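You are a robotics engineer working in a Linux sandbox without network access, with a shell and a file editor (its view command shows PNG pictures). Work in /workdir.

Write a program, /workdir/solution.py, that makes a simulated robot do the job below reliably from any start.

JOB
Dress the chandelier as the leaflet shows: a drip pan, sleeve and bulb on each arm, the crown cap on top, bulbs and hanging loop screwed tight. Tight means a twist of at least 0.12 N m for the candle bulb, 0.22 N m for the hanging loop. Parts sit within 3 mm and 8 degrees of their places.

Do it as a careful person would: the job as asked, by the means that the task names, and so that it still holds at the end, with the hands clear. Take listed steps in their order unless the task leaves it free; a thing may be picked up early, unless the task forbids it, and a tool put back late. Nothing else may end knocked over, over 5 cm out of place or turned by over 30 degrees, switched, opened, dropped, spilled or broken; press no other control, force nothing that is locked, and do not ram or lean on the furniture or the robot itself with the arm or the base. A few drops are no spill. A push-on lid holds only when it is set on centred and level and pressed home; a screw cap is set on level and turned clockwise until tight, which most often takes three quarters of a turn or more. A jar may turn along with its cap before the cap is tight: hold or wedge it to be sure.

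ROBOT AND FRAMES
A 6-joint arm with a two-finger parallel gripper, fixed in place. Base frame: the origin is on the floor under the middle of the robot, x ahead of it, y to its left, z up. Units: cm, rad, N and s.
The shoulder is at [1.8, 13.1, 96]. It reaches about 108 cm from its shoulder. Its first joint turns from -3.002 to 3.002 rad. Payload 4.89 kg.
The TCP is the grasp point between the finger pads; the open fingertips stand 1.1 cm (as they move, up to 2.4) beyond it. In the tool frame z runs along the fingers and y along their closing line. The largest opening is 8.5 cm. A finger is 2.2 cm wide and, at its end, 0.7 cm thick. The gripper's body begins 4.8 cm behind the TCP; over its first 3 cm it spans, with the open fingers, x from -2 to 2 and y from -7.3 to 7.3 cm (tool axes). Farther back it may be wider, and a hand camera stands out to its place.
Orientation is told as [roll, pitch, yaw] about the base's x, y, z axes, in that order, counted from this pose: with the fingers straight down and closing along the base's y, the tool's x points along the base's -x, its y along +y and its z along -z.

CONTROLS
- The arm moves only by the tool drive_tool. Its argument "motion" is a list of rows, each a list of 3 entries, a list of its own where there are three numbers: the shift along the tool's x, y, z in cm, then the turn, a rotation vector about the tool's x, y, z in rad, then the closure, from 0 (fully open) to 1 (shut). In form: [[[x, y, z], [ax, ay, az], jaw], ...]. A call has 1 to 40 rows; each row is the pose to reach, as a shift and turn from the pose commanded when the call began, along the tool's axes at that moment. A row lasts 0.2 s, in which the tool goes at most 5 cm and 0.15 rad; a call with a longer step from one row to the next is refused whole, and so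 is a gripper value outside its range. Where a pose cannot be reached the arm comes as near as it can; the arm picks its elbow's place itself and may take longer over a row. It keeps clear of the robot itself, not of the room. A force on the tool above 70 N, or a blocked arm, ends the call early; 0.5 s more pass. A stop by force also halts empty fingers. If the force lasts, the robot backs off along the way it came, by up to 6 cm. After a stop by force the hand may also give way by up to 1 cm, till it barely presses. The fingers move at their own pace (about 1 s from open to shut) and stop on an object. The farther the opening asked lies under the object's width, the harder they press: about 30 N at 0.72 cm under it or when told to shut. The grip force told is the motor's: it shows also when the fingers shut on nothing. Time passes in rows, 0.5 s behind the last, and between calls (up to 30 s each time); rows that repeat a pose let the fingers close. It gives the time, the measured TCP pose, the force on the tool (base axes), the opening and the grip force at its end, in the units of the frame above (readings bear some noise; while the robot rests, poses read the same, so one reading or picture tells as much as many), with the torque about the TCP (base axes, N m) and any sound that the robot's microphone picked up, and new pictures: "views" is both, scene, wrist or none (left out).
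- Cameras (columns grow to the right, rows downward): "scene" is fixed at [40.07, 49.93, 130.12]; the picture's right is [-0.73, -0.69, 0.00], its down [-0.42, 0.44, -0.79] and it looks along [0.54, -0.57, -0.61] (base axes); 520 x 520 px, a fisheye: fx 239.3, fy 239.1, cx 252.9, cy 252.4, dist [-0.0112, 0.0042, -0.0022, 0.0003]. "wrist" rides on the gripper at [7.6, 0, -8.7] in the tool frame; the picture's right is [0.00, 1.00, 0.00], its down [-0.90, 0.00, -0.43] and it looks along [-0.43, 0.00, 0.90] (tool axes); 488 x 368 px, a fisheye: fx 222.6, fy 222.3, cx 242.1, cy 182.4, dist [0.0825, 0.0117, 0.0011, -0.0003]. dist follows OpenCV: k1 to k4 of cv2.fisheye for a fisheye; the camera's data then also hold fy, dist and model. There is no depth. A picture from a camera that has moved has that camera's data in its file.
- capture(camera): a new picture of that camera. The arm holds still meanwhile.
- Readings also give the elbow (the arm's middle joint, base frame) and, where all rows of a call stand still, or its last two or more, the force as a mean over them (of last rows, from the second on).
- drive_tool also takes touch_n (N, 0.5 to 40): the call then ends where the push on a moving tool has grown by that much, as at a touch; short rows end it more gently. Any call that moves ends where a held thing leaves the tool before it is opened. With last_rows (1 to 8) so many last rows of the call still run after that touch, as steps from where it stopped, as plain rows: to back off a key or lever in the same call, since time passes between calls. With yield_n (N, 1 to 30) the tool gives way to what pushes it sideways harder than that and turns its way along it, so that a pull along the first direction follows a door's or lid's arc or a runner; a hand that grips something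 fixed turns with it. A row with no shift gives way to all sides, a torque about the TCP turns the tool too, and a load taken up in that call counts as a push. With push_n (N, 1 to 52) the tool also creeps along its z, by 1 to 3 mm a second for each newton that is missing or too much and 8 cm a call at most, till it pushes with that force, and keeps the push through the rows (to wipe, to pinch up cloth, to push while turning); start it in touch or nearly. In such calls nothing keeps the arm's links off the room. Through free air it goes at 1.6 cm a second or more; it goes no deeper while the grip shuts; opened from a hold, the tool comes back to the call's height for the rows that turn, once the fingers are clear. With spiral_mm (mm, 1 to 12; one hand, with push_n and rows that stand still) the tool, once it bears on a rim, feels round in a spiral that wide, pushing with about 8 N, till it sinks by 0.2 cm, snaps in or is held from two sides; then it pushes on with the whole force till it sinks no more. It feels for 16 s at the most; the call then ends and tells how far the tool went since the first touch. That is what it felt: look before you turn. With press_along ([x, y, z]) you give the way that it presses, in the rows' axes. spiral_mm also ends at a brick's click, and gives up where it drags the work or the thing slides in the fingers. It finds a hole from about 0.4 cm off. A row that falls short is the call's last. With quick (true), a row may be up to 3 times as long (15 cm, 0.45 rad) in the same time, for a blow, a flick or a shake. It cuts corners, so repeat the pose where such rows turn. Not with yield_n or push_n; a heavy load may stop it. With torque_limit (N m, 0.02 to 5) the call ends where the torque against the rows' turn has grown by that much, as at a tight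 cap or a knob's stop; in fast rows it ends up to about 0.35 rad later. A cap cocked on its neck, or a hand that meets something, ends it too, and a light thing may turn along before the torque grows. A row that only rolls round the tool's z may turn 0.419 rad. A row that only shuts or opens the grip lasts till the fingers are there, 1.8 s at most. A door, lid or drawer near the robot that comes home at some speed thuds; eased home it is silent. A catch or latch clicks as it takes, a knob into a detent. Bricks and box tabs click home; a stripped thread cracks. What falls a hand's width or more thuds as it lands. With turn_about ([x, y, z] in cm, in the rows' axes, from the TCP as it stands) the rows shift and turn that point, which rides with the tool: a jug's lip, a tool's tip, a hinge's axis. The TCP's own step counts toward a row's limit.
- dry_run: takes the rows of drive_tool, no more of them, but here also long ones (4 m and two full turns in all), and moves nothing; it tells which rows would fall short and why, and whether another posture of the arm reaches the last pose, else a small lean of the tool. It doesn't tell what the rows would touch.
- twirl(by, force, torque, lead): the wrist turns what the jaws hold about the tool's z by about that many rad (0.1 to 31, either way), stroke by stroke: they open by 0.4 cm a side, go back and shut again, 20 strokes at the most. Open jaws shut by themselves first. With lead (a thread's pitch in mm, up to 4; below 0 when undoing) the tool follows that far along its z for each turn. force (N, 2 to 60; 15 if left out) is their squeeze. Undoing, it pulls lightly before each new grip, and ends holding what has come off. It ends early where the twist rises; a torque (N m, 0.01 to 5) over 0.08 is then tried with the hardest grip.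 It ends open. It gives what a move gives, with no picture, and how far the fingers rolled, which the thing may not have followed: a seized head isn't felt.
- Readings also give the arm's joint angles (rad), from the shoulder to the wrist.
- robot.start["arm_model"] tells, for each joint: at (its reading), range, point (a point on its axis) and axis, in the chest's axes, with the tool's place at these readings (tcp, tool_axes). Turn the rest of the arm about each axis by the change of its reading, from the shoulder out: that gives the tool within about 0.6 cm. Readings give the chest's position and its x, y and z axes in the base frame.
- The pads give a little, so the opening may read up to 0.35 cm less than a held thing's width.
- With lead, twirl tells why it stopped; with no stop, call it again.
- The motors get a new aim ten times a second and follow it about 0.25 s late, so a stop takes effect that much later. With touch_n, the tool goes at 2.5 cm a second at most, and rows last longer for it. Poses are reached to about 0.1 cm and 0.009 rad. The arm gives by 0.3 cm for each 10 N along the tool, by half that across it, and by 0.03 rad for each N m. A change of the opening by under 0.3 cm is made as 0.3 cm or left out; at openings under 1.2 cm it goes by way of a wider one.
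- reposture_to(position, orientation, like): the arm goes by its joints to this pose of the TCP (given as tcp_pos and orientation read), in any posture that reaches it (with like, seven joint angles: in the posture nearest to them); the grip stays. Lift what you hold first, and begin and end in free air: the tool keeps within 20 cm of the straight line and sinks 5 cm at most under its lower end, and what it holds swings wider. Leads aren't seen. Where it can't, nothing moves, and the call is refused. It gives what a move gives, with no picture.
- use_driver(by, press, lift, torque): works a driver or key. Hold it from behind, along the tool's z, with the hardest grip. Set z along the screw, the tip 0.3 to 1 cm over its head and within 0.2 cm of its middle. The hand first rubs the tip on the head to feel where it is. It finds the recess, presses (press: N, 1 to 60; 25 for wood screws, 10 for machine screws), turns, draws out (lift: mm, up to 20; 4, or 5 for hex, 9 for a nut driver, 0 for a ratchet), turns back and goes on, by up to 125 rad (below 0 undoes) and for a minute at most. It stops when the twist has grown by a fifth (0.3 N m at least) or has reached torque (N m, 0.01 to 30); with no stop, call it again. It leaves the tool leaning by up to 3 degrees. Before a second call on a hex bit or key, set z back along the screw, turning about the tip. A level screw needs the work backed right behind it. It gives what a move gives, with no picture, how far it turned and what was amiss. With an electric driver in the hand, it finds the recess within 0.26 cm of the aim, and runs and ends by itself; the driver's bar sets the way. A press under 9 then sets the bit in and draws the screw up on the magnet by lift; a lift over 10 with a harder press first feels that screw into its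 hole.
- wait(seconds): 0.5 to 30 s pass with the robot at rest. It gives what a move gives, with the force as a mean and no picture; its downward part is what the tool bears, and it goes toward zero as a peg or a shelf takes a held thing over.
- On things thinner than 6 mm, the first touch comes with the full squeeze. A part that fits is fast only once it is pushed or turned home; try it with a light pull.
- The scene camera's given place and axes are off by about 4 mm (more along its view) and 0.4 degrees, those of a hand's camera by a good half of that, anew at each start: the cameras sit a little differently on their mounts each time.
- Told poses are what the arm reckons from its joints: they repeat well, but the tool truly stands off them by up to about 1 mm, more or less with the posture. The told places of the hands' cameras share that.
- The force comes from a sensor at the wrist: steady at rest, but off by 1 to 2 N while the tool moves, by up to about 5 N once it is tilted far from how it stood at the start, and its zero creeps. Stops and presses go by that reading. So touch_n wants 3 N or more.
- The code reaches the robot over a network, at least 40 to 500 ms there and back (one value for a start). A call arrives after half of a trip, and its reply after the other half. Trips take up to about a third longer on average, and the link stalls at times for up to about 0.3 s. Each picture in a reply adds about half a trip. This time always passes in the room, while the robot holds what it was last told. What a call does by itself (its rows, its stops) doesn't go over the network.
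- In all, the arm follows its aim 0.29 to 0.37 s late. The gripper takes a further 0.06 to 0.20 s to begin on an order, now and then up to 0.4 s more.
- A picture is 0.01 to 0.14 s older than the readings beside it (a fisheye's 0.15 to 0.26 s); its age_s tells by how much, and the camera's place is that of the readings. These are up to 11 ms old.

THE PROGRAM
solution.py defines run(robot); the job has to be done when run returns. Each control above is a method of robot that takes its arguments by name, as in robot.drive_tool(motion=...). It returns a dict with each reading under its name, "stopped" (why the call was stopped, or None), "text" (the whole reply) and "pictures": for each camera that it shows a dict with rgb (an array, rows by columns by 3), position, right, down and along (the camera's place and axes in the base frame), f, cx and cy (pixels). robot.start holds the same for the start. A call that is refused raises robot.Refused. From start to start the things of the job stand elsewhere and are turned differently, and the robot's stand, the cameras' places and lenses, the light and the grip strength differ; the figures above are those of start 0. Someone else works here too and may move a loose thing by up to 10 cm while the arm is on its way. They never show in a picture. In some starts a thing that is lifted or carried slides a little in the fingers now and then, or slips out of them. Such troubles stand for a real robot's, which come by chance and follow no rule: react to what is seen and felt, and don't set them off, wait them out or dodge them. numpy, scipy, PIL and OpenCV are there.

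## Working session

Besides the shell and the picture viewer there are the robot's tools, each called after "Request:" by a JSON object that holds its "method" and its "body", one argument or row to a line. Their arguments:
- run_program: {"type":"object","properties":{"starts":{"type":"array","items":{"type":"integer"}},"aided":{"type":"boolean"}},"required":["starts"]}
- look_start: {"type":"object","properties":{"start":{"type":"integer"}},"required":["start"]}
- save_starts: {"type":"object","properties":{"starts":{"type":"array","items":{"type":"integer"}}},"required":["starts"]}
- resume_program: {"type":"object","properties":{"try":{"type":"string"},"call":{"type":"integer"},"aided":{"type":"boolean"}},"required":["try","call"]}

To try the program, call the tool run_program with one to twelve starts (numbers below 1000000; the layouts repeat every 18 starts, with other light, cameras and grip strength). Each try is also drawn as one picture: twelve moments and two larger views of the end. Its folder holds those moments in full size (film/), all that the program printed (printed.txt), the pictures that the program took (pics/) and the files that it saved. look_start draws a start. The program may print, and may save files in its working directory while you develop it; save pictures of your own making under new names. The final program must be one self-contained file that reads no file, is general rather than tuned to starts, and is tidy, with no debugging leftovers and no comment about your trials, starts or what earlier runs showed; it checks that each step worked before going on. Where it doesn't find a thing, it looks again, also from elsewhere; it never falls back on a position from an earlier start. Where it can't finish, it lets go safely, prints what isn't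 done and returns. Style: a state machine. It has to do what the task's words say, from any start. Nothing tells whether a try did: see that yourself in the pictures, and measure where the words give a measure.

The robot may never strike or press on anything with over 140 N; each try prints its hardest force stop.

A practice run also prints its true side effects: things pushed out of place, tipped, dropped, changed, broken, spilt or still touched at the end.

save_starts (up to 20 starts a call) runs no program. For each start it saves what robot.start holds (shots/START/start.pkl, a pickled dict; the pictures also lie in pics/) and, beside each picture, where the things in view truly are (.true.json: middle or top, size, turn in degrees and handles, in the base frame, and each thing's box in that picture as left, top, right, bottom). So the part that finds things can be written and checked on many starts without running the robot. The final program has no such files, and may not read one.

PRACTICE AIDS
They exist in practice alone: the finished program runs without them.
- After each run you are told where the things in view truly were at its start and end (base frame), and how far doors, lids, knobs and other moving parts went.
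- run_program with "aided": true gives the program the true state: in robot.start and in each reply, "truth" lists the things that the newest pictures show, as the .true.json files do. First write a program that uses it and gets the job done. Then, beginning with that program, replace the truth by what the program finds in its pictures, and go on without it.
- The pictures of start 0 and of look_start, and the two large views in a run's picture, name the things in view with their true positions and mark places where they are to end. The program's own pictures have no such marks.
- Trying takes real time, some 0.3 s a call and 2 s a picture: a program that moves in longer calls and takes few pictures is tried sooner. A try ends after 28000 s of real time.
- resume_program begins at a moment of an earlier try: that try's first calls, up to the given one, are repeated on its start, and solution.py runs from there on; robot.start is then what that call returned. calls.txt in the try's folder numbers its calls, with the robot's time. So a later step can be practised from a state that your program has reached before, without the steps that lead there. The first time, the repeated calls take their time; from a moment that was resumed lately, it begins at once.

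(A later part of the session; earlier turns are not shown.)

```bash
cd /workdir/dev; wc -l src/*; cat src/55_plan.py
```

```text
   178 src/10_head.py
    40 src/20_hand.py
   155 src/30_shapes.py
   225 src/40_view.py
   254 src/50_world.py
   427 src/55_plan.py
    74 src/60_arm.py
   455 src/70_job.py
  1808 total
# ---------------------------------------------------------------- planning

class Space:
    """How far arm, hand and load (spheres in the tool frame) stay clear of everything; and ways through it all."""
    TIGHT, FREE, ROOMY = .2, 1.4, 2.

    def __init__(self, kinematics, world, *without):
        self.kinematics, self.world = kinematics, world
        self.spheres = world.spheres(*without)
        self.tree, self.radii = cKDTree(self.spheres[:, :3]), np.append(self.spheres[:, 3], 0)
        self.floor = TABLE if world.table else TABLE + 28

    def to_walls(self, points):
        """The distance to the wall behind the table and to what stands beside it."""
        if not self.world.table:
            return np.full(points.shape[:-1], np.inf)
        x, y, z = np.moveaxis((points - self.world.table.p) @ self.world.table.R, -1, 0)
        return np.minimum(self.world.half[1] - y, np.maximum(self.world.half[0] - abs(x), z - 16))

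    def to_things(self, points, reach):
        distance, index = self.tree.query(points, 3, distance_upper_bound=reach + 2 * self.ROOMY)
        return (distance - self.radii[index]).min(-1)

    def clearance(self, poses, opening, load=None):
        """One figure for each pose; below zero where something touches or the arm cannot reach."""
        q, slack = self.kinematics.solve(poses)
        result, points = np.full(len(q), -9.), np.vstack([corners(*box) for box in hand_boxes(opening)])
        reached = np.flatnonzero(slack > -.04)
        for batch in (reached[i:i + 200] for i in range(0, len(reached), 200)):
            (p, R), arm = self.kinematics.chain(q[batch])
            hand = points @ R.swapaxes(1, 2) + p[:, None]
            lowest = hand[..., 2].min(1)
            clear = [.6 + 60 * slack[batch], hand_gap(Pose(p, R), opening, self.spheres), self.to_walls(hand).min(1),
                     hand[:, points[:, 2] < -3, 2].min(1) - self.floor - .5,
                     (np.minimum.reduce([self.to_things(arm, 7.), self.to_walls(arm), arm[..., 2] - self.floor])
                      - Kinematics.RADII).min(1)]
            folded = np.linalg.norm(hand[:, -40:, None] - arm[:, None, Kinematics.NEAR_HAND], axis=3)
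            clear.append(2 * (folded.min((1, 2)) - 5))
            if load is not None:
                held = load[:, :3] @ R.swapaxes(1, 2) + p[:, None]
                gap = (self.to_things(held, 1.8) - load[:, 3]).min(1)
                clear.append(np.interp(gap, (-.12, 0, self.FREE, 3), (-1, .45, self.FREE, 3)))
                lowest = np.minimum(lowest, (held[..., 2] - load[:, 3]).min(1) + .4)
            # The fingertips and the load may come close to the table, but do not count as free there.
            clear.append(np.interp(lowest - self.floor, (0, .12, 4, 6), (-1, .8, self.FREE, self.ROOMY)))
            result[batch] = np.minimum.reduce(clear)
        return result.reshape(poses.p.shape[:-1])

    def way_out(self, pose, opening, load=None):
        """Poses that lead in straight legs from a tight place into the open, coming no closer to anything; or None."""
        back, steps = -pose.R[:, 2], np.append(np.arange(0, 6, .5), np.arange(6, 24))
        if load is not None:
            # A part may brush what it already rests against.
            room = self.to_things(pose.apply(load[:, :3]), 1.8)
            load = np.column_stack([load[:, :3], np.minimum(load[:, 3], room - .04)])
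        need, lift = min(self.TIGHT, self.clearance(pose, opening, load) - .04), UP * (0. if load is None else .6)
        ways = unit(np.array([back, back + UP, UP] if load is None else [UP, back + UP, back]))
        poses = pose.moved(lift + steps[:, None] * ways[:, None])
        clear = self.clearance(poses, opening, load)
        worst = np.minimum.accumulate(clear, 1)
        cost = (.04 * steps + .05 * np.arange(3)[:, None] - 2 * np.minimum(worst, .8) - clear
                - np.minimum(clear, 1).cumsum(1) / (1 + np.arange(len(steps))))
        cost[(worst < max(need, min(worst[0, 0] - .1, .45))) | (clear < self.FREE) | (steps < 5)] = np.inf
        if np.isfinite(cost).any():
            return [pose.moved(lift), poses.at(np.unravel_index(cost.argmin(), cost.shape))]
        return self.wriggle(pose, opening, load, min(need - .05, 0))

    def wriggle(self, pose, opening, load, need):
        """Climbs toward more room by small random steps, keeping the best paths; straightens the first to get out."""
        chance, paths, worst = self.world.chance, [[pose]], np.array([self.ROOMY])
        for count in range(90):
            parent = chance.integers(len(paths), size=250)
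            ends, size = Pose.stack([path[-1] for path in paths]).at(parent), min(.3 + .02 * count, 1.)
            lever = ends.R[:, :, 2] * chance.choice([0, 0, 12, 24], (250, 1))
            swings = turn(chance.normal(size=(250, 3)) * .02 * size * (count > 3 or load is None))
            shifts = unit(chance.normal((0, 0, .3), 1, (250, 3))) * min(size, .8) * chance.choice([.3, 1], (250, 1))
            poses = Pose(ends.p - lever + shifts, swings) * Pose(lever, ends.R)
            clear, away = self.clearance(poses, opening, load), np.linalg.norm(poses.p - pose.p, axis=1)
            worst = np.minimum(worst[parent], clear)
            score = clear + worst + .1 * away + .03 * poses.p[:, 2] + chance.normal(0, .05, 250)
            best = [i for i in np.argsort(-score)[:25] if clear[i] >= need]
            if not best:
                return None
            paths, worst = [paths[parent[i]] + [poses.at(i)] for i in best], worst[best]
            if clear[best[0]] >= self.FREE + .2 and away[best[0]] >= 5:
                return self.straightened(paths[0], opening, load)[1:]
        return None

    def straightened(self, path, opening, load):
        """The path without the corners that can be cut at no loss of room."""
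        clear, kept = self.clearance(Pose.stack(path), opening, load), [0]

        def roomy(i, k):
            cut = Pose.stack([path[i].blend(path[k], (n - i) / (k - i)) for n in range(i, k)])
            return (self.clearance(cut, opening, load) >= np.minimum(clear[i:k], .9) - .05).all()
        while kept[-1] < len(path) - 1:
            last = kept[-1]
            kept.append(next((k for k in range(len(path) - 1, last + 1, -2) if roomy(last, k)), last + 1))
        return [path[i] for i in kept]

    def eased(self, path, opening, thing):
        """A tight path bent, between its ends, to leave most room; more of it round a part that a touch may upset."""
        chance, poses = self.world.chance, Pose.stack(path[:1] + along(path, .25, .02))
        part = np.vstack([thing.spheres, np.insert(thing.pose.apply(thing.shape.pieces[0][1]), 3, 0, axis=1)])
        places = np.arange(len(poses.p))
        freedom = np.minimum(np.minimum(places, places[::-1]) / 3, 1)

        def pinch(ways):
            row = Pose(ways.p.reshape(-1, 3), ways.R.reshape(-1, 3, 3))
            room = np.minimum(self.clearance(row, opening), hand_gap(row, opening, part) - .25)
            return np.exp(-room / .08).reshape(ways.p.shape[:-1])
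        now = pinch(poses)
        if now.max() < .2:
            return path
        for size in np.geomspace(.25, .04, 80):
            middles = chance.choice(places, (20, 1), p=now / now.sum()) + chance.normal(0, 2, (20, 1))
            bumps = np.exp(-((places - middles) / chance.uniform(2, 8, (20, 1))) ** 2) * freedom
            shifts, swings = bumps[..., None] * chance.normal(0, size, (2, 20, 1, 3))
            bent = Pose(poses.p + shifts, turn(swings.reshape(-1, 3) / 10).reshape(20, -1, 3, 3) @ poses.R)
            cost = np.where(np.linalg.norm(np.diff(bent.p, axis=1), axis=2).max(1)[:, None] < .4, pinch(bent), np.inf)
            best = cost.sum(1).argmin()
            if cost[best].sum() < now.sum():
                poses, now = bent.at(best), cost[best]
        return [poses.at(i) for i in places]

    def leg(self, a, b):
        """Poses along the straight line between two sets of joint angles."""
        n = 2 + int(abs(b - a) @ (90, 90, 60, 30, 30, 12) / 1.5)
        return self.kinematics.chain(np.linspace(a, b, n))[0]

    def route(self, start, goal, opening, load=None):
        """Legs in joint space from one pose to another that keep well clear, as arrays of poses; or None.

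        Where the straight way is barred, trees of detours grow upward from both ends until a leg joins them."""
        ends, chance = Pose.stack([start, goal]), self.world.chance
        trees, at_ends = [[[q]] for q in self.kinematics.solve(ends)[0]], self.clearance(ends, opening, load)

        def free(poses):
            away = np.linalg.norm(poses.p - ends.p[:, None], axis=2)
            need = np.minimum((np.maximum(at_ends, 0)[:, None] - .15 + .08 * away).min(0), margin)
            over_table = load is None or self.world.on_table(poses.p, -4) | (away.min(0) < 12)
            return (self.clearance(poses, opening, load) >= need) & over_table | (away[0] < 1)

        def passable(one, other):
            poses = self.leg(one, other)
            return free(poses.at(np.s_[::6])).all() and free(poses).all()

        def highest(tree):
            heights = self.kinematics.chain(np.array([path[-1] for path in tree]))[0].p[:, 2]
            return [tree[i] for i in np.argsort(chance.normal(0, 4, len(tree)) - np.minimum(heights, TABLE + 36))[:9]]

        def branches(tree, end, first):
            if first:
                inward = unit((self.kinematics.origin - end.p) * (1, 1, 0))
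                shifts = np.array([UP * up + inward * pull for up in (7, 14, 22, 32) for pull in (0, 8, 20)])
                paths = [tree[0] + [q] for q in self.kinematics.solve(end.moved(shifts))[0]]
            else:
                paths = [path + [path[-1] + chance.normal((0, -.08, 0, 0, 0, 0), (.08, .08, .12, .2, .2, .4)) * size]
                         for size in chance.choice([.2, .5, 1, 2], 20) for path in highest(tree)]
            paths = itertools.compress(paths, free(self.kinematics.chain(np.array([path[-1] for path in paths]))[0]))
            return list(itertools.islice((path for path in paths if passable(*path[-2:])), 8))

        for count, margin in enumerate(np.linspace(self.FREE, .8, 24) if at_ends[1] >= 0 else ()):
            pairs = sorted(itertools.product(*map(highest, trees)),
                           key=lambda pair: (abs(np.diff(pair[0] + pair[1][::-1], axis=0)) @ (3, 3, 2, 1, 1, .3)).sum())
            way, legs = next((out + back[::-1] for out, back in pairs if passable(out[-1], back[-1])), None), []
            while way:
                skip = next((k for k in range(len(way) - 1, 1, -1) if count > 1 and passable(way[0], way[k])), 1)
                legs, way = legs + [self.leg(way[0], way[skip])], way[skip:]
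                if len(way) == 1:
                    return legs
            for tree, end in zip(trees, (start, goal)):
                tree += branches(tree, end, count == 0)
        return None


# A pick has the tool's pose and opening, and the ways out from there with the hand empty and laden.
# A delivery has the tool's poses for looking, for hovering and for letting go.
Pick = namedtuple('Pick', 'cost thing part grip pitch pose opening empty laden', defaults=(None, None))
Delivery = namedtuple('Delivery', 'cost spot look hover release')


class Planner:
    """Chooses how parts are taken, where they go, and how the hand turns them."""
    AWKWARD = 4.5       # a part that costs more than this to fit is first set aside

    def __init__(self, kinematics, world):
        self.kinematics, self.world = kinematics, world

    def space(self, *without):
        return Space(self.kinematics, self.world, *without)

    def strain(self, poses, clearance):
        """The cost of a tight place, of an awkward posture, and of repeating a failure."""
        slack, rise = self.kinematics.solve(poses)[1].reshape(clearance.shape), poses.R[..., 2, 2]
        cost = np.interp(clearance, (-.1, Space.TIGHT, .8), (7.8, 2.4, 0))
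        cost += 4 * np.maximum(.2 - slack, 0) + .6 * (1 + rise) ** 2
        for failed in self.world.failed:
            near, aligned = np.linalg.norm(poses.p - failed.p, axis=-1) < 3, (poses.R * failed.R).sum((-1, -2)) > 2.75
            cost += 2 * (near & aligned)
        return np.where((clearance >= -.1) & (rise < .1), cost, np.inf)

    @staticmethod
    def grip_poses(thing, part, grip, ways):
        """Tool poses and their costs for rows of azimuth, pitch, roll, offset across the pads and depth in them."""
        azimuth, pitch, roll, offset, depth = ways.T
        frame = part * grip.frame
        R = frame.R @ hand_axes(*np.radians([azimuth, pitch, roll]))
        x, y, z = R[:, 2].T
        across = np.clip(offset - .5 * x, -.75, .75)
        below = abs(x) * PAD + x * across + abs(y) * (grip.width / 2 + 1.3) - y * grip.aside
        bite = np.minimum((frame.p[2] - TABLE - .17 - below) / np.maximum(-z, .01), depth)
        shift = np.column_stack([-across, 0 * x + grip.aside, bite - fingertip(grip.width)])
        poses = Pose(frame.p, R) * Pose(shift, np.eye(3))
        cost = (2 * abs(pitch - grip.best) / grip.most + 4 * abs(y) + abs(roll) / max(.7 * grip.skew, 1)
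                + 1.5 * abs(offset) + 1.2 - bite)
        sound = ((bite > .25) & (z < -.3) & (abs(y) < (.15 if thing.shape is LOOP else .55)) & (depth < 1.21)
                 & (abs(pitch) >= grip.least) & (abs(pitch) <= grip.most) & (abs(roll) <= grip.skew))
        sound &= hand_gap(poses, grip.width + .3, thing.spheres) > -.05
        return poses.at(sound), cost[sound] + (not grip.firm), ways[sound]

    def picks(self, thing, grips, rounds):
        """Ways to close the fingers on a part without touching anything else, the best first.

        A grid of grips is refined in some rounds by scattering new ones round those with most room."""
        space, chance, found = self.space(thing), self.world.chance, []
        either_end = thing.shape is SLEEVE and thing.pose.R[2, 2] < .7
        parts = [thing.pose, reversed_pose(SLEEVE, thing.pose)] if either_end else [thing.pose]
        grid = np.array(list(itertools.product(range(0, 360, 10), range(-150, 151, 10), [0], [0], [1.2])), float)

        def room(poses, width, gap):
            own = hand_gap(poses, width + gap, thing.spheres) + .15
            return np.minimum(space.clearance(poses, width + gap), np.where(own > .25, own + .25, own))

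        for part, grip in itertools.product(parts, grips):
            poses, cost, ways = self.grip_poses(thing, part, grip, grid)
            for spread in np.geomspace(1, .06, rounds if len(ways) else 0):
                ways = ways[np.argsort(.4 / rounds * cost - np.minimum(room(poses, grip.width, .7), .8))]
                distinct = np.sort(np.unique(ways[:, :2] // (15, 45), axis=0, return_index=True)[1])
                best = ways[distinct[:int(3 + 57 * spread)]]
                scatter = chance.normal(size=(900 // len(best), *best.shape)) * (10, 10, .6 * grip.skew, .5, .5)
                poses, cost, ways = self.grip_poses(thing, part, grip, np.vstack([best, *(best + scatter * spread)]))
            for gap in (1.8, 1.1, .7)[:3 if len(ways) else 0]:
                total = cost + self.strain(poses, room(poses, grip.width, gap)) + .3 / gap
                found += [Pick(total[i], thing, part, grip, ways[i, 1], poses.at(i), grip.width + gap)
                          for i in np.flatnonzero(np.isfinite(total))]
        return sorted(found, key=lambda pick: pick.cost)

    def with_ways(self, pick, goal):
        """The pick with its ways out, dearer where the part brushes something; None if it cannot get to the goal."""
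        space, load = self.space(pick.thing), placed(pick.pose.inverse(), pick.thing.spheres)
        empty = self.space().way_out(pick.pose, pick.opening)
        laden = empty and space.way_out(pick.pose, pick.grip.width, load)
        if not laden or not space.route(laden[-1], goal, pick.grip.width, load):
            return None
        path = np.array([pose.apply(load[:, :3]) for pose in along([pick.pose] + laden, .3, .03)])
        brushes = ((space.to_things(path, 1.8) - load[:, 3]).min(1) < .1).sum()
        return pick._replace(cost=pick.cost + brushes * (.1 if pick.grip.firm else .3), empty=empty, laden=laden)

    def deliveries(self, thing, held, width):
        """Ways to put a part, held in this pose in the tool frame, on a post; the best first."""
        space, mount, found = self.space(thing), MOUNTS[thing.shape], []
        load = placed(held, thing.shape.spheres)
        turns = Pose(np.zeros((36, 3)), turn(np.outer(np.arange(36) * np.pi / 18, UP))) * held.inverse()
        ahead = unit(np.cross(turns.R[:, :, 1], UP))
        heights = np.append(mount.rest + np.arange(3) * .5, np.linspace(mount.rest, mount.entry + .8, 4)[1:])
        levels = range(3 if thing.shape is PAN else 1)      # a pan may be let go a little above its seat
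        for spot in self.world.posts(thing.shape):
            poses = turns.moved(spot + heights[:, None, None] * UP)
            clear = np.minimum(space.clearance(poses, width + 1.6), space.clearance(poses, width) + .6)
            release = np.array([self.strain(poses.at(i), clear[i:].min(0)) + .2 * i for i in levels])
            looks = poses.at(-1).moved(np.array([3.5, 1.5, 0])[:, None, None] * ahead + 1.8 * UP)
            look = self.strain(looks, space.clearance(looks, width, load) - .6) + np.array([0, .5, 1])[:, None]
            q = self.kinematics.solve(Pose.stack([poses.at(0), looks.at(0)]))[0].reshape(2, -1, 6)
            cost = np.where(abs(q[0] - q[1]).max(1) < 1.5, release.min(0) + look.min(0), np.inf)
            found += [Delivery(cost[i], spot, looks.at((look[:, i].argmin(), i)), poses.at((-1, i)),
                               poses.at((release[:, i].argmin(), i))) for i in np.flatnonzero(np.isfinite(cost))]
        return sorted(found, key=lambda delivery: delivery.cost)

    def set_downs(self, thing, held, width):
        """Ways to lay a held part on a free place of the table, turned so that it is easy to take again.

        A part that lay upside down is stood on edge, so far over that it falls the right way up."""
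        space, table, grip, found = self.space(thing), self.world.table, thing.grips[0], []
        tool = thing.pose * held.inverse()
        if thing.upturned:
            tilted = hand_axes(0, np.radians(sorted(range(-90, 91), key=abs)))
            enough = (tilted @ held.R)[:, 2, 2] > math.cos(TOPPLES[thing.shape])
            if not enough.any():
                return []
            tool = Pose(tool.p, tilted[enough.argmax()])
        part = Thing(thing.shape, tool * held)
        body = tool.apply(np.vstack([corners(*box) for box in hand_boxes(OPEN)[-5:]]))
        foot = np.append(part.middle[:2], min(part.lowest, body[:, 2].min() - 1.1) if thing.upturned else part.lowest)
        spots = table.apply(np.array(list(itertools.product(range(-48, 49, 3), range(-24, 25, 3), [0.]))))
        room = cKDTree(space.spheres[:, :2]).query(spots[:, :2])[0]
        reach = np.linalg.norm((spots - self.kinematics.origin)[:, :2], axis=1)
        bad = (np.maximum(12 - room, 0) / 2 + np.maximum(abs(reach - 64) - 10, 0) / 8
               + np.linalg.norm(spots - thing.middle, axis=1) / 60)
        pitch = math.radians(grip.best if part.pose.R[2, 2] > .7 else max(grip.best, 45))
        for i in np.argsort(bad)[:12]:
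            laid = part.pose.moved(spots[i] - foot)
            parts = Pose.stack([laid.turned(turn(UP * yaw), spots[i]) for yaw in np.arange(18) * np.pi / 9])
            x, y, _ = ((.1 * heading(self.kinematics.outward(spots[i])) - UP) @ parts.R).T
            again = parts * Pose(grip.frame.p, hand_axes(np.arctan2(y, x), pitch)) * station(-1.4)
            poses = parts * held.inverse()
            down, above, later = (self.strain(p, space.clearance(p.moved(UP * .3), width + 1.6))
                                  for p in (poses, poses.moved(6 * UP), again))
            cost = bad[i] + down + above + np.minimum(later, 5)
            found += [Delivery(cost[k], spots[i], *(poses.at(k).moved(UP * z) for z in (6, 1, 0)))
                      for k in np.flatnonzero(np.isfinite(cost))]
        return sorted(found, key=lambda delivery: delivery.cost)

    def fetch(self, thing, aside=False, grips=None):
        """The best pick from which a part can go straight onto the chandelier, or be set aside; else None."""
        if thing.shape in TOPPLES and thing.leaning and not aside:
            return None
        best, limit = None, np.inf if aside else self.AWKWARD
        grips = grips or [grip for grip in thing.grips if grip.firm or aside]
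        for rounds, enough in ((0, 3), (8, 5), (24, 0))[:3 if aside else 2]:
            tried = []
            for pick in self.picks(thing, grips, rounds):
                if pick.cost >= limit - .2:
                    break
                alike = [np.dot(pick.pose.gap(pose), (.3, 1)) < .15 or abs(pick.pitch - pitch) < 5
                         for grip, pose, pitch in tried if grip is pick.grip]
                if len(alike) > 9 // len(grips) + 1 or any(alike):
                    continue
                held = pick.pose.inverse() * pick.part
                ends = (self.set_downs if aside else self.deliveries)(thing, held, pick.grip.width)
                cost = pick.cost + (ends[0].cost * (not aside) if ends else np.inf)
                whole = cost < limit and self.with_ways(pick._replace(cost=cost), ends[0].look)
                tried.append((pick.grip, pick.pose, np.nan if aside or cost < limit and not whole else pick.pitch))
                if whole and whole.cost < limit:
                    best, limit = whole, whole.cost
            if best and best.cost < enough:
                break
        return best

    def blockers(self, thing):
        """The loose parts that stand in the way of the best grip on this one."""
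        world = copy.copy(self.world)
        world.loose = [thing]
        pick = Planner(self.kinematics, world).fetch(thing, aside=True)
        if not pick:
            return []
        poses = Pose.stack(along([pick.pose] + pick.empty, .5, .05))
        arm = self.kinematics.chain(self.kinematics.solve(poses)[0])[1]
        arm = np.column_stack([arm.reshape(-1, 3), np.tile(Kinematics.RADII, len(arm))])
        return [t for t in self.world.loose if t is not thing
                and min(hand_gap(poses, pick.opening, t.spheres).min(), touching(arm, t.spheres)) < .7]

    def shoves(self, thing):
        """Free ways over the table to where a part can be taken, the surest first, as paths for the end of a sleeve.

        The sleeve leads a pan by its dish, and pushes any other part from behind; a bulb goes best sideways."""
        world, space, start = copy.copy(self.world), self.space(thing), thing.middle * (1, 1, 0) + UP * TABLE
        shifts = [distance * heading(angle) for distance in range(6, 25, 3) for angle in np.arange(24) * np.pi / 12]
        for shift in sorted(shifts, key=lambda v: np.linalg.norm(v) + abs(v @ thing.pose.R[:, 2])):
            way, steps = unit(shift), np.arange(round(np.linalg.norm(shift)) + 2)
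            moved = Thing(thing.shape, thing.pose.moved(shift))
            swept = thing.spheres[:, :3] + steps[2:, None, None] * way
            if not world.on_table(moved.middle, 7) or (space.to_things(swept, 1.8) < thing.spheres[:, 3]).any():
                continue
            world.loose = [moved if t is thing else t for t in self.world.loose]
            if any(pick.cost < 4.5 for pick in Planner(self.kinematics, world).picks(moved, thing.grips, 0)):
                behind = np.insert(start + UP - np.arange(0, 9, .25)[:, None] * way, 3, 2.2, axis=1)
                back = next(i / 4 for i, end in enumerate(behind) if touching(end[None], thing.spheres) > 0)
                yield start + UP * .45 + (steps - back * (thing.shape is not PAN))[:, None] * way

    def pull(self, thing, points, sleeve, held):
        """Poses that bring the end of a held sleeve down at a part and lead it along these points; or None."""
        space, chance, load = self.space(thing, sleeve), self.world.chance, placed(held, SLEEVE.spheres)
        parts = hand_axes(*chance.uniform((-np.pi, -1, -1), (np.pi, 1, 1), (6000, 3)).T) * (1, -1, -1)
        paths, worst, steepest = [[]] * len(parts), np.full(len(parts), Space.FREE), .72 if thing.shape is PAN else .85
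        for count, point in enumerate([points[0]] * 9 + list(points)):
            slope = np.hypot(parts[:, 0, 2], parts[:, 1, 2])
            # A slanting sleeve pushes with the low side of its rim.
            ends = point + 1.26 * slope[:, None] * UP - parts[:, :, 2] * (1, 1, 0) * (thing.shape is not PAN)
            poses = Pose(ends, parts) * held.inverse()
            clear = np.where(slope < steepest, space.clearance(poses, HOOKS[0].width, load), -9)
            if clear.max() < min(count - 6, 0) * .6:
                return None
            worst = np.minimum(worst, clear) if count > 8 else worst
            best = np.argsort(-clear - 2 * worst + chance.normal(0, .03, len(clear)))[:60]
            paths = [paths[i] + [poses.at(i)] * (count > 8) for i in best] * 15
            parts = turn(chance.normal(0, .03 if count > 5 else .1, (len(paths), 3))) @ np.tile(parts[best], (15, 1, 1))
            parts[:60], worst = poses.R[best] @ held.R, np.tile(worst[best], 15)
        way = worst[0] > 0 and self.space(sleeve).way_out(paths[0][0], HOOKS[0].width, load)
        return way[::-1] + paths[0] if way else None

    def tow(self, thing):
        """For a part that is out of reach: the pick of a sleeve to move it with, if any, and the path of its end."""
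        sleeves, shoves = [t for t in self.world.loose if t.shape is SLEEVE and t is not thing], None
        for hook in HOOKS:
            pick = next(filter(None, (self.fetch(sleeve, True, [hook]) for sleeve in sleeves)), None)
            shoves = list(itertools.islice(self.shoves(thing), 8)) if pick and shoves is None else shoves
            for points in shoves if pick else ():
                if self.pull(thing, points, pick.thing, pick.pose.inverse() * pick.part):
                    return pick, points
        return None, None

    def arc(self, thing):
        """The best clockwise arc for turning a part on its post: tool poses a notch apart, about zero; or None."""
        space, thread, arcs = self.space(thing), THREADS[thing.shape], []
        azimuths = self.kinematics.outward(thing.pose.p) + np.pi - np.arange(2 * NOTCHES) * 2 * np.pi / NOTCHES
        for tilt in np.radians(thread.tilts):
            R = hand_axes(azimuths, tilt)
            poses = Pose(thing.pose.p + UP * (thread.height + 1.25) - (fingertip(thread.width) - 1.25) * R[:, :, 2], R)
            q, slack = self.kinematics.solve(poses)
            clear = space.clearance(poses.moved(np.array([.6, -.9])[:, None, None] * UP), thread.clearing).min(0)
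            free = (clear > .5) & (slack > .03)
            breaks = np.flatnonzero(~free[1:] | ~free[:-1] | (abs(np.diff(q, axis=0)).max(1) > .2)) + 1
            run = max(np.split(np.arange(len(free)), breaks), key=len)
            if len(run) > NOTCHES * (.55 if thing.shape is LOOP else .08):
                arcs.append((.55 * NOTCHES / len(run) + 2 * tilt, poses.at(run).moved(-thing.pose.p)))
        return min(arcs, key=lambda arc: arc[0])[1] if arcs else None

    def outlook(self, thing):
        """A planner for the time when this part's turn has come and it is the last of its kind."""
        world = copy.copy(self.world)
        world.fitted = list(world.fitted)
        for shape in ORDER[len(world.fitted):ORDER.index(thing.shape) + ORDER.count(thing.shape) - 1]:
            spot = min(world.posts(shape), key=lambda p: np.linalg.norm(p - thing.middle))
            world.fitted.append(Thing(shape, UPRIGHT.moved(spot + UP * MOUNTS[shape].home)))
        world.loose = [t for t in world.loose if t is thing or ORDER.index(t.shape) > ORDER.index(thing.shape)]
        return Planner(self.kinematics, world)
```

```bash
cd /workdir/dev; cat src/70_job.py
```

```text
# ---------------------------------------------------------------- the job

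class Job:
    """The state machine. Each state is a method that does one step, checks it, and returns the next state."""
    PATIENCE = 24       # fresh starts and mishaps without progress, after which the job is given up
    # Rings of survey views about the arm's first axis: radius, degrees between views, tilt and swivel of the hand.
    SWEEPS = [[(51, 22, -.1, 0), (75, 14, -.05, 0)], [(42, 25, -.1, .9), (62, 17, -.1, -.9), (78, 15, .05, .9)],
              [(48, 21, -.1, -1.5), (68, 15, 0, 1.5)]]

    def __init__(self, robot):
        self.robot, self.arm, self.world = robot, Arm(robot), World()
        self.kinematics = Kinematics(robot.start)
        self.planner = Planner(self.kinematics, self.world)
        self.home = self.arm.pose
        self.seat, self.blue = UPRIGHT, None        # the camera's error on the hand, and the table's colour
        self.awkward = []                           # parts that cannot go straight onto the chandelier
        self.thing = self.pick = self.delivery = None
        self.venture = None                         # the pose that is to blame if the present step goes wrong
        self.held, self.aside = None, False         # the part's pose in the hand, and whether it goes back to the table
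        self.towing = None                          # a part that the held sleeve is to move, and the sleeve's path
        self.arc, self.notch, self.turns = None, 0, 0.
        self.attempts = self.setbacks = 0

    def run(self):
        """Steps through the states. A failed step, a refused call or an unusable picture leads to recovery."""
        state = self.survey
        while state:
            try:
                state = state()
            except (Mishap, self.robot.Refused, ValueError, cv2.error) as trouble:
                print(f'{state.__name__}: {trouble}')
                self.setbacks += 1
                if state == self.finish:
                    break
                state = self.recover if self.setbacks < self.PATIENCE else self.finish
        for shape in ORDER[len(self.world.fitted):]:
            print(f'Not done: a {shape.name} is not on.')
        for thing in self.world.fitted:
            if thing.slack:
                print(f'Not done: a {thing.shape.name} is not tight.')

    # ---- what the states share

    def look(self):
        view = View(self.robot.capture(camera='wrist')['pictures']['wrist'], self.blue, self.arm.pose, self.arm.opening)
        view.camera, self.blue = view.told * self.seat, view.blue
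        return view

    def situation(self):
        """The space round the hand, its opening and its load."""
        if self.held:
            return self.planner.space(self.thing), self.arm.opening, placed(self.held, self.thing.shape.spheres)
        return self.planner.space(), self.arm.opening, None

    def withdraw(self, planned=None):
        """Leaves a tight place; by the way planned before, or else upward, if no better one is found."""
        space, opening, load = self.situation()
        if space.clearance(self.arm.aim, opening, load) < Space.FREE:
            way = space.way_out(self.arm.aim, opening, load) or planned or [self.arm.aim.moved(UP * 3)]
            if not self.arm.creep(way, .5, 15):
                raise Mishap(self.arm.stopped or 'the way out is blocked')

    def travel(self, goal):
        """Goes to a pose in the open; tells whether it got there."""
        space, opening, load = self.situation()
        self.arm.anchor()
        legs = space.route(self.arm.aim, goal, opening, load)
        arrived = legs and all(self.arm.follow([leg.at(i) for i in range(len(leg.p) - 1, 0, -2)][::-1]) for leg in legs)
        if legs and self.arm.stopped:
            raise Mishap(self.arm.stopped)
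        return bool(arrived)

    def sweep(self, rings):
        """Pictures from above, from all places on these rings that look onto the table."""
        origin, views = self.kinematics.origin * (1, 1, 0), []
        ground = level_grid((-110, -130), (130, 130), 1.5) + UP * TABLE
        blue = np.zeros(ground.shape[:2], np.uint8)
        poses = [Pose(origin + radius * heading(a) + UP * 109, hand_axes(a + swivel, tilt))
                 for radius, step, tilt, swivel in rings for a in np.radians(np.arange(-130 // step * step, 131, step))]
        seen = [View(picture) for picture in self.robot.start['pictures'].values()]
        while True:
            for view in seen:
                blue |= View.sample(view.share('table') * view.free, view.pixels(ground)) > .7
            hull = cv2.convexHull(np.float32(ground[largest_patch(blue, 3)][:, :2]))
            wanted = [i for i, a in enumerate(poses) if cv2.pointPolygonTest(hull, a.p[:2].tolist(), True) > -9]
            if not wanted:
                return views
            pose = poses.pop(min(wanted, key=lambda i: np.linalg.norm(poses[i].p - self.arm.pose.p)))
            seen = [self.look()] if self.travel(pose) else []
            views += seen

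    def circle(self, target, swivels, tilt, places):
        """Pictures of a point from several sides, with the point at one of these places in the tool frame."""
        views = []
        for R in hand_axes(self.kinematics.outward(target) + np.radians(swivels), tilt):
            if any(self.travel(Pose(target - R @ place, R)) for place in places):
                views.append(self.look())
        return views

    def sight_part(self):
        """Measures the part on the table in a new picture; if nothing of it shows there, it is struck off."""
        found = self.world.measure_nearby(self.thing, self.look())
        if found.seen > .5 and found.match < .15:
            self.world.loose.remove(self.thing)
            raise Mishap(f'the {self.thing.shape.name} is no longer where it was')
        return found

    def has_grip(self, width):
        return self.arm.squeeze > 6 and abs(self.arm.opening - width) < .75

    def let_go(self):
        self.held = None
        self.arm.jaws(self.pick.grip.width + 1.6)
        self.withdraw()

    def swing(self, notch):
        """Moves the open fingers along their arc round the part."""
        notches = np.linspace(self.notch, notch, 2 + abs(notch - self.notch) // 2).round().astype(int)
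        if not self.arm.follow([self.arc.at(i).moved(self.thing.pose.p) for i in notches]):
            raise Mishap(f'the hand cannot get round the {self.thing.shape.name}')
        self.notch = notch

    # ---- the states

    def survey(self):
        """Finds the chandelier, the furnishings and all loose parts."""
        world, views = self.world, []
        self.arm.jaws(OPEN)
        for count, rings in enumerate(self.SWEEPS):
            views += self.sweep(rings)
            if not views:
                raise Mishap('the hand cannot get over the table')
            if not world.chandelier:
                if not world.find_chandelier(views):
                    continue
                views += self.circle(world.chandelier.pose.p + 14 * UP, (-150, -80, 80, 150), -.1,
                                     [(-15, 0, 20), (-11, 0, 20), (-7, 0, 21)])
                found, self.seat = calibrate(world.chandelier.pose, views)
                world.chandelier.pose = found.pose
            elif count == 1:
                views += self.circle(world.chandelier.pose.p, (-150, -90, -30, 30, 90, 150), .1,
                                     [(-16, 0, 26), (-14, 0, 33), (-8, 0, 36)])
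            world.find_furnishings(views)
            if world.find_parts(views, leaning=count > 0):
                break
        if not world.chandelier:
            raise Mishap('the chandelier is not in sight')
        self.awkward = [t for t in world.loose if not self.planner.outlook(t).fetch(t)]
        return self.choose

    def choose(self):
        """Picks the next part of the leaflet's order, or a part that has to be set aside first."""
        world, planner = self.world, self.planner
        self.thing, self.setbacks = next((t for t in world.fitted if t.slack), None), self.setbacks + 1
        if self.setbacks > self.PATIENCE or len(world.fitted) == len(ORDER) and not self.thing:
            return self.finish
        if self.thing:
            return self.check
        shape = ORDER[len(world.fitted)]
        due = [t for t in world.loose if t.shape is shape]
        due.sort(key=lambda t: (world.failures(t), t not in self.awkward))
        urgent = [t for t in due if t in self.awkward]
        trapped = [t for t in world.loose if t in self.awkward and t not in due]

        def blockers(things):
            return (other for t in things for other in planner.blockers(t))
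        tactics = [(2 * trapped, 'aside'), (blockers(trapped), 'aside'), (trapped, 'tow'),
                   (urgent, 'fit'), (urgent, 'aside'), (blockers(urgent), 'aside'), (urgent, 'tow'),
                   (due, 'fit'), (due, 'aside'), (blockers(due), 'aside'), (due, 'tow')]
        for thing, tactic in ((t, tactic) for things, tactic in tactics for t in things):
            self.aside = tactic != 'fit'
            self.pick, path = planner.tow(thing) if tactic == 'tow' else (planner.fetch(thing, self.aside), None)
            if self.pick:
                self.thing, self.towing = self.pick.thing, (thing, path) if tactic == 'tow' else None
                return self.approach
        raise Mishap(f'no {shape.name} is within reach')

    def approach(self):
        """Goes over the part, measures it again, and puts the open fingers round it."""
        thing, pick = self.thing, self.pick
        way, self.venture = [pick.pose] + pick.empty, pick.pose
        self.arm.jaws(pick.opening)
        if not self.travel(way[-1]):
            raise Mishap(f'no way leads to the {thing.shape.name}')
        found = self.sight_part()
        if found.seen > .25:
            if found.match < (.4 if thing.studied else .62):
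                return self.study
            shift, thing.pose = found.pose * thing.pose.inverse(), found.pose
            if np.dot(pick.pose.gap(shift * pick.pose), (1, 3)) > .6:
                return self.choose
            self.pick = pick._replace(part=shift * pick.part, pose=shift * pick.pose)
            way = [shift * pose for pose in way]
        way = self.planner.space(thing).eased(way, pick.opening, thing)
        self.arm.anchor()
        if not self.arm.creep(way[::-1]) and self.arm.pose.gap(way[0])[0] > .25:
            raise Mishap(f'the fingers touched something on the way to the {thing.shape.name}')
        return self.grip

    def study(self):
        """Looks from several sides at a part that does not show as expected: it may lean on something."""
        thing, world, views = self.thing, self.world, [self.look()]
        views += self.circle(thing.middle, (-130, -45, 45, 130), .3, [(2, 0, 10), (0, 0, 16), (-2, 0, 26)])
        masks = [world.sight(view, thing.spheres, thing) for view in views]
        fits = [measure(thing.shape, thing.pose, views, masks) for measure in (world.measure, world.measure_leaning)]
        found = max(fits, key=lambda f: f.match)
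        if found.match < .3:
            world.loose.remove(thing)
        if found.match < .45 or thing.studied:
            raise Mishap(f'the {thing.shape.name} cannot be made out')
        thing.pose, thing.studied = found.pose, True
        return self.choose

    def grip(self):
        """Centres the fingers by a last picture, closes them, and lifts."""
        thing, pick, arm = self.thing, self.pick, self.arm
        found = self.sight_part()
        shift = found.pose * thing.pose.inverse() if found.match > .5 and found.seen > .25 else UPRIGHT
        pose, part, thing.pose = shift * pick.pose, shift * pick.part, shift * thing.pose
        if np.dot(pose.gap(pick.pose), (1, 3)) > 1:
            self.withdraw(pick.empty)
            return self.choose
        if pose.gap(arm.pose)[0] > .08:
            arm.anchor()
            arm.creep([pose], .1)
        for harder in (0, .35):
            arm.jaws(pick.grip.width - .45 - harder)
            if arm.squeeze > 10:
                break
        if not self.has_grip(pick.grip.width):
            raise Mishap(f'the fingers missed the {thing.shape.name}')
        held = arm.pose.inverse() * part
        centre = (held * pick.grip.frame).p
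        if pick.grip.firm:
            held = held.turned(shortest_turn(held.R[:, 2], unit(held.R[:, 2] * (1, 0, 1))), centre)
        self.held, self.attempts = held.moved(np.array([0, -pick.grip.aside - centre[1], 0])), 0
        thing.pose = part
        try:
            self.withdraw(pick.laden)
        except Mishap:
            stuck = self.has_grip(pick.grip.width)
            if stuck:
                arm.creep([pose], .3)
            self.let_go()
            spot = self.world.post_under(thing)
            if not stuck or not thing.slack or spot is None:
                raise
            # A bulb or loop that its post does not let go is on it after all, and only has to be screwed tight.
            self.world.put_on(thing, spot, part.R)
            return self.embrace
        return self.tow if self.towing else self.carry

    def tow(self):
        """Moves a part that is out of reach to a better place, with the end of the held sleeve."""
        (far, points), arm = self.towing, self.arm
        self.held = arm.pose.inverse() * fit_in_hand(SLEEVE, arm.pose * self.held, self.look(), .12).pose
        way = self.planner.pull(far, points, self.thing, self.held)
        if not way or not self.travel(way[0]) or not self.has_grip(self.pick.grip.width):
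            raise Mishap(f'the sleeve did not get to the {far.shape.name}')
        arm.anchor()
        if not arm.creep(way, touch=7):
            raise Mishap('the sleeve caught on something')
        far.pose = far.pose.moved(points[-2] - points[0])
        self.withdraw()
        return self.carry

    def carry(self):
        """Brings the part over its post, or over a free place on the table."""
        thing, width = self.thing, self.pick.grip.width
        ends = (self.planner.set_downs if self.aside else self.planner.deliveries)(thing, self.held, width)
        self.venture = None
        self.delivery = next((end for end in ends[:12] if self.travel(end.look)), None)
        if not self.delivery:
            raise Mishap(f'there is no way with the {thing.shape.name}')
        if not self.has_grip(width):
            raise Mishap(f'the {thing.shape.name} has slipped out')
        self.venture = self.delivery.release
        return self.set_down if self.aside else self.align

    def set_down(self):
        """Lays the part on the table and measures where it has come to rest."""
        thing, arm = self.thing, self.arm
        if arm.creep([self.delivery.hover], touch=6):
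            arm.creep([self.delivery.release.moved(UP * -.3)], .1, 5)
        thing.pose = arm.pose * self.held
        thing.pose = thing.pose.moved(UP * (TABLE - thing.lowest))
        self.let_go()
        if thing.leaning or self.towing:
            return self.survey
        found = self.sight_part()
        if found.match < .45:
            raise Mishap(f'the {thing.shape.name} is not where it was laid')
        thing.pose, self.awkward = found.pose, [t for t in self.awkward if t is not thing]
        return self.choose

    def align(self):
        """Measures the part in the hand and its post in one picture, and brings the one over the other."""
        thing, arm, mount = self.thing, self.arm, MOUNTS[self.thing.shape]
        view = self.look()
        drop = (self.delivery.release * self.held).p[2] - TABLE
        found = fit_in_hand(thing.shape, arm.pose * self.held, view, .05 if self.attempts else .12)
        slid, self.held = found.pose.gap(arm.pose * self.held), arm.pose.inverse() * found.pose
        if np.dot(slid, (1, 5)) > .8 and self.attempts < 3:
            self.attempts += 1
            return self.carry
        post = UPRIGHT.moved(self.delivery.spot)
        mask = self.world.sight(view, placed(post, mount.post.spheres), thing)
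        mask &= view.clear_of(placed(found.pose, thing.shape.spheres))
        seen = fit(mount.post, post, [view], [mask], (.08, .08, .03, 1e-4, 1e-4, 1e-4), spans=(3, 2, 1.5, 1, 1))
        spot = (seen.pose.p if seen.match > .4 and seen.seen > .2 else post.p) * (1, 1, 0) + UP * TABLE
        upright = Pose(spot, shortest_turn(found.pose.R[:, 2], UP) @ found.pose.R) * self.held.inverse()
        self.delivery = self.delivery._replace(hover=upright.moved(UP * (mount.entry + .4)),
                                               release=upright.moved(UP * drop))
        arm.anchor()
        if not arm.follow([self.delivery.hover.moved(UP * .6)], 1.5):
            raise Mishap(arm.stopped or 'the arm fell short')
        return self.insert

    def insert(self):
        """Lowers the part onto its post; where it lands on something, the wrist feels round for the way in."""
        thing, arm, mount, delivery = self.thing, self.arm, MOUNTS[self.thing.shape], self.delivery
        end = delivery.release.moved(UP * (.1 if thing.shape in (PAN, SLEEVE) else -.5))
        mouth = delivery.hover.moved(-UP * min(2., delivery.hover.p[2] - end.p[2]))

        def excess():
            """How far the part is still too high, if it is still held."""
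            return (arm.pose * self.held).p[2] - TABLE - mount.caught if self.has_grip(self.pick.grip.width) else 0.
        for goal, step, touch in ((delivery.hover, .3, 6), (mouth, .12, 6), (end, .3, 7)):
            arm.anchor()
            if not arm.creep([goal], step, touch):
                break
        confined = (thing.shape is LOOP or excess() > 0) and arm.feel()
        way_back = [arm.aim.moved(UP * (delivery.look.p - arm.aim.p)), delivery.look]
        if excess() > .3 * confined and arm.creep(way_back, .5, 12):
            self.attempts += 1
            if self.attempts > 3:
                raise Mishap(f'the {thing.shape.name} does not go on')
            return self.align
        self.world.put_on(thing, delivery.spot, (delivery.release * self.held).R)
        self.let_go()
        return self.check

    def check(self):
        """Looks whether the part sits where it belongs, from more sides if one picture leaves a doubt."""
        thing, world, views = self.thing, self.world, [self.look()]
        for swivels in ((), (-60, 0, 60), (-120, 120, 180)):
            views += self.circle(thing.middle, swivels, .45, [(4, 0, 10), (3, 0, 15), (2, 0, 20)]) if swivels else []
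            found = world.measure_on_post(thing, views, TABLE + MOUNTS[thing.shape].entry + .3)
            off = found.pose.gap(thing.pose)[0] + .5 * np.linalg.norm(found.pose.R[:, 2] - UP)
            if found.match > .5 and found.seen > .3 and off < .45:
                self.venture, self.setbacks = None, self.setbacks * thing.slack
                return self.embrace if thing.slack else self.choose
        if thing.shape in THREADS and not thing.slack:
            thing.slack = True
            raise Mishap(f'the {thing.shape.name} is not home')
        found = max(found, world.measure_askew(thing, views), key=lambda f: f.match)
        world.fitted.remove(thing)
        world.loose.append(thing)
        if thing.shape in TOPPLES:
            thing.pose = thing.pose * upside_down(.4 if thing.shape is PAN else 1.5)
            flipped = world.measure_on_post(thing, views)
            found = flipped if flipped.match > found.match - .05 else found
        thing.pose = found.pose
        raise Mishap(f'the {thing.shape.name} does not sit on its post')

    def embrace(self):
        """Puts the open fingers round a bulb or the loop, and finds its axis by pictures from two sides."""
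        thing, arm, thread = self.thing, self.arm, THREADS[self.thing.shape]
        self.arc, self.turns, space = self.planner.arc(thing), 0., self.planner.space()
        arm.jaws(thread.clearing)
        for self.notch in range(0, len(self.arc.p) if self.arc else 0, NOTCHES // 12):
            pose = self.arc.at(self.notch).moved(thing.pose.p)
            way = space.way_out(pose, thread.clearing)
            if way and self.travel(way[-1]):
                break
        else:
            raise Mishap(f'the hand cannot get round the {thing.shape.name}')
        arm.anchor()
        if not arm.creep(way[::-1] + [pose]):
            raise Mishap(f'the fingers touched the {thing.shape.name} too soon')
        views = []
        for notch in (min(NOTCHES // 4, len(self.arc.p) - 1), 0):
            self.swing(notch)
            views.append(self.look())
        found = self.world.measure_on_post(thing, views)
        if found.match > .35:
            thing.pose = Pose(np.append(found.pose.p[:2], thing.pose.p[2]), axes(UP, found.pose.R[:, 0]))
        arm.anchor()
        return self.stroke

    def stroke(self):
        """Grips the part and turns it clockwise, to the arc's end or until the wrist feels the twist that it needs."""
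        thing, arm, arc = self.thing, self.arm, self.arc
        thread, mount = THREADS[thing.shape], MOUNTS[thing.shape]
        by_faces = abs(arc.R[:NOTCHES // 2 + 1, :, 1] @ thing.pose.R[:, 0]).argmin()
        self.swing(by_faces if thing.shape is LOOP else 0)
        idle, twist, bias = arm.twist(thing.pose.p, 2), 0., arm.force
        arm.jaws(thread.holding)
        if not self.has_grip(thread.width):
            raise Mishap(f'the fingers missed the {thing.shape.name}')
        while self.notch < len(arc.p) - 1 and twist < thread.twist:
            # A push from the side shows that the true axis lies that way.
            push = (arm.force - bias) * (1, 1, 0)
            thing.pose = thing.pose.moved(.015 * (push - np.clip(push, -2.5, 2.5)))
            gently = twist > .35 * thread.twist or arm.stopped
            steps = np.arange(min(2 if gently else 38, len(arc.p) - self.notch))
            poses = [arc.at(self.notch + i).moved(thing.pose.p - UP * thread.lead * i / NOTCHES) for i in steps]
            if not arm.follow(poses[1:], **({} if gently else {'torque_limit': .4 * thread.twist})) and gently:
                raise Mishap(f'the hand cannot turn the {thing.shape.name}')
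            done = np.argmin([pose.gap(arm.aim)[1] for pose in poses])
            self.notch, self.turns = self.notch + done, self.turns + done / NOTCHES
            down = -UP * done / NOTCHES
            thing.pose = Pose(thing.pose.p + down * thread.lead, turn(down * 2 * np.pi) @ thing.pose.R)
            twist = abs(arm.twist(thing.pose.p) - idle)
        loaded = arm.twist(thing.pose.p, 4 if twist > .5 * thread.twist else 1)
        arm.jaws(thread.clearing)
        thing.pose.p[2] = max(thing.pose.p[2], TABLE + mount.home)
        if twist > .5 * thread.twist and abs(loaded - arm.twist(thing.pose.p, 4)) > .85 * thread.twist:
            thing.pose.p[2], thing.slack = TABLE + mount.home, False
            self.withdraw()
            return self.check
        if self.turns > (mount.rest - mount.home) / thread.lead + 4:
            raise Mishap(f'the {thing.shape.name} does not get tight')
        return self.stroke

    def recover(self):
        """Puts down what is still held and gets clear, before looking at everything again."""
        if self.venture:
            self.world.failed.append(self.venture)
        self.venture = None
        if self.held and self.has_grip(self.pick.grip.width):
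            self.aside = True
            self.withdraw()
            return self.carry
        self.held = None
        if self.arm.squeeze > 3:
            self.arm.jaws(self.arm.opening + 1.2)
        self.withdraw()
        return self.survey

    def finish(self):
        """Lowers what is still held until it rests on something, and takes the hand clear of the work."""
        if self.arm.squeeze > 3:
            if self.held:
                below = self.arm.aim.moved(-UP * np.arange(0, 80, .5)[:, None])
                barred = self.planner.space(self.thing).clearance(below, self.arm.opening) < Space.TIGHT
                self.arm.creep([below.at(max(barred.argmax() - 1, 0))], .5, 7)
            self.held = None
            self.arm.jaws(self.arm.opening + 1.6)
        self.withdraw()
        self.travel(self.home)


def run(robot):
    Job(robot).run()
```

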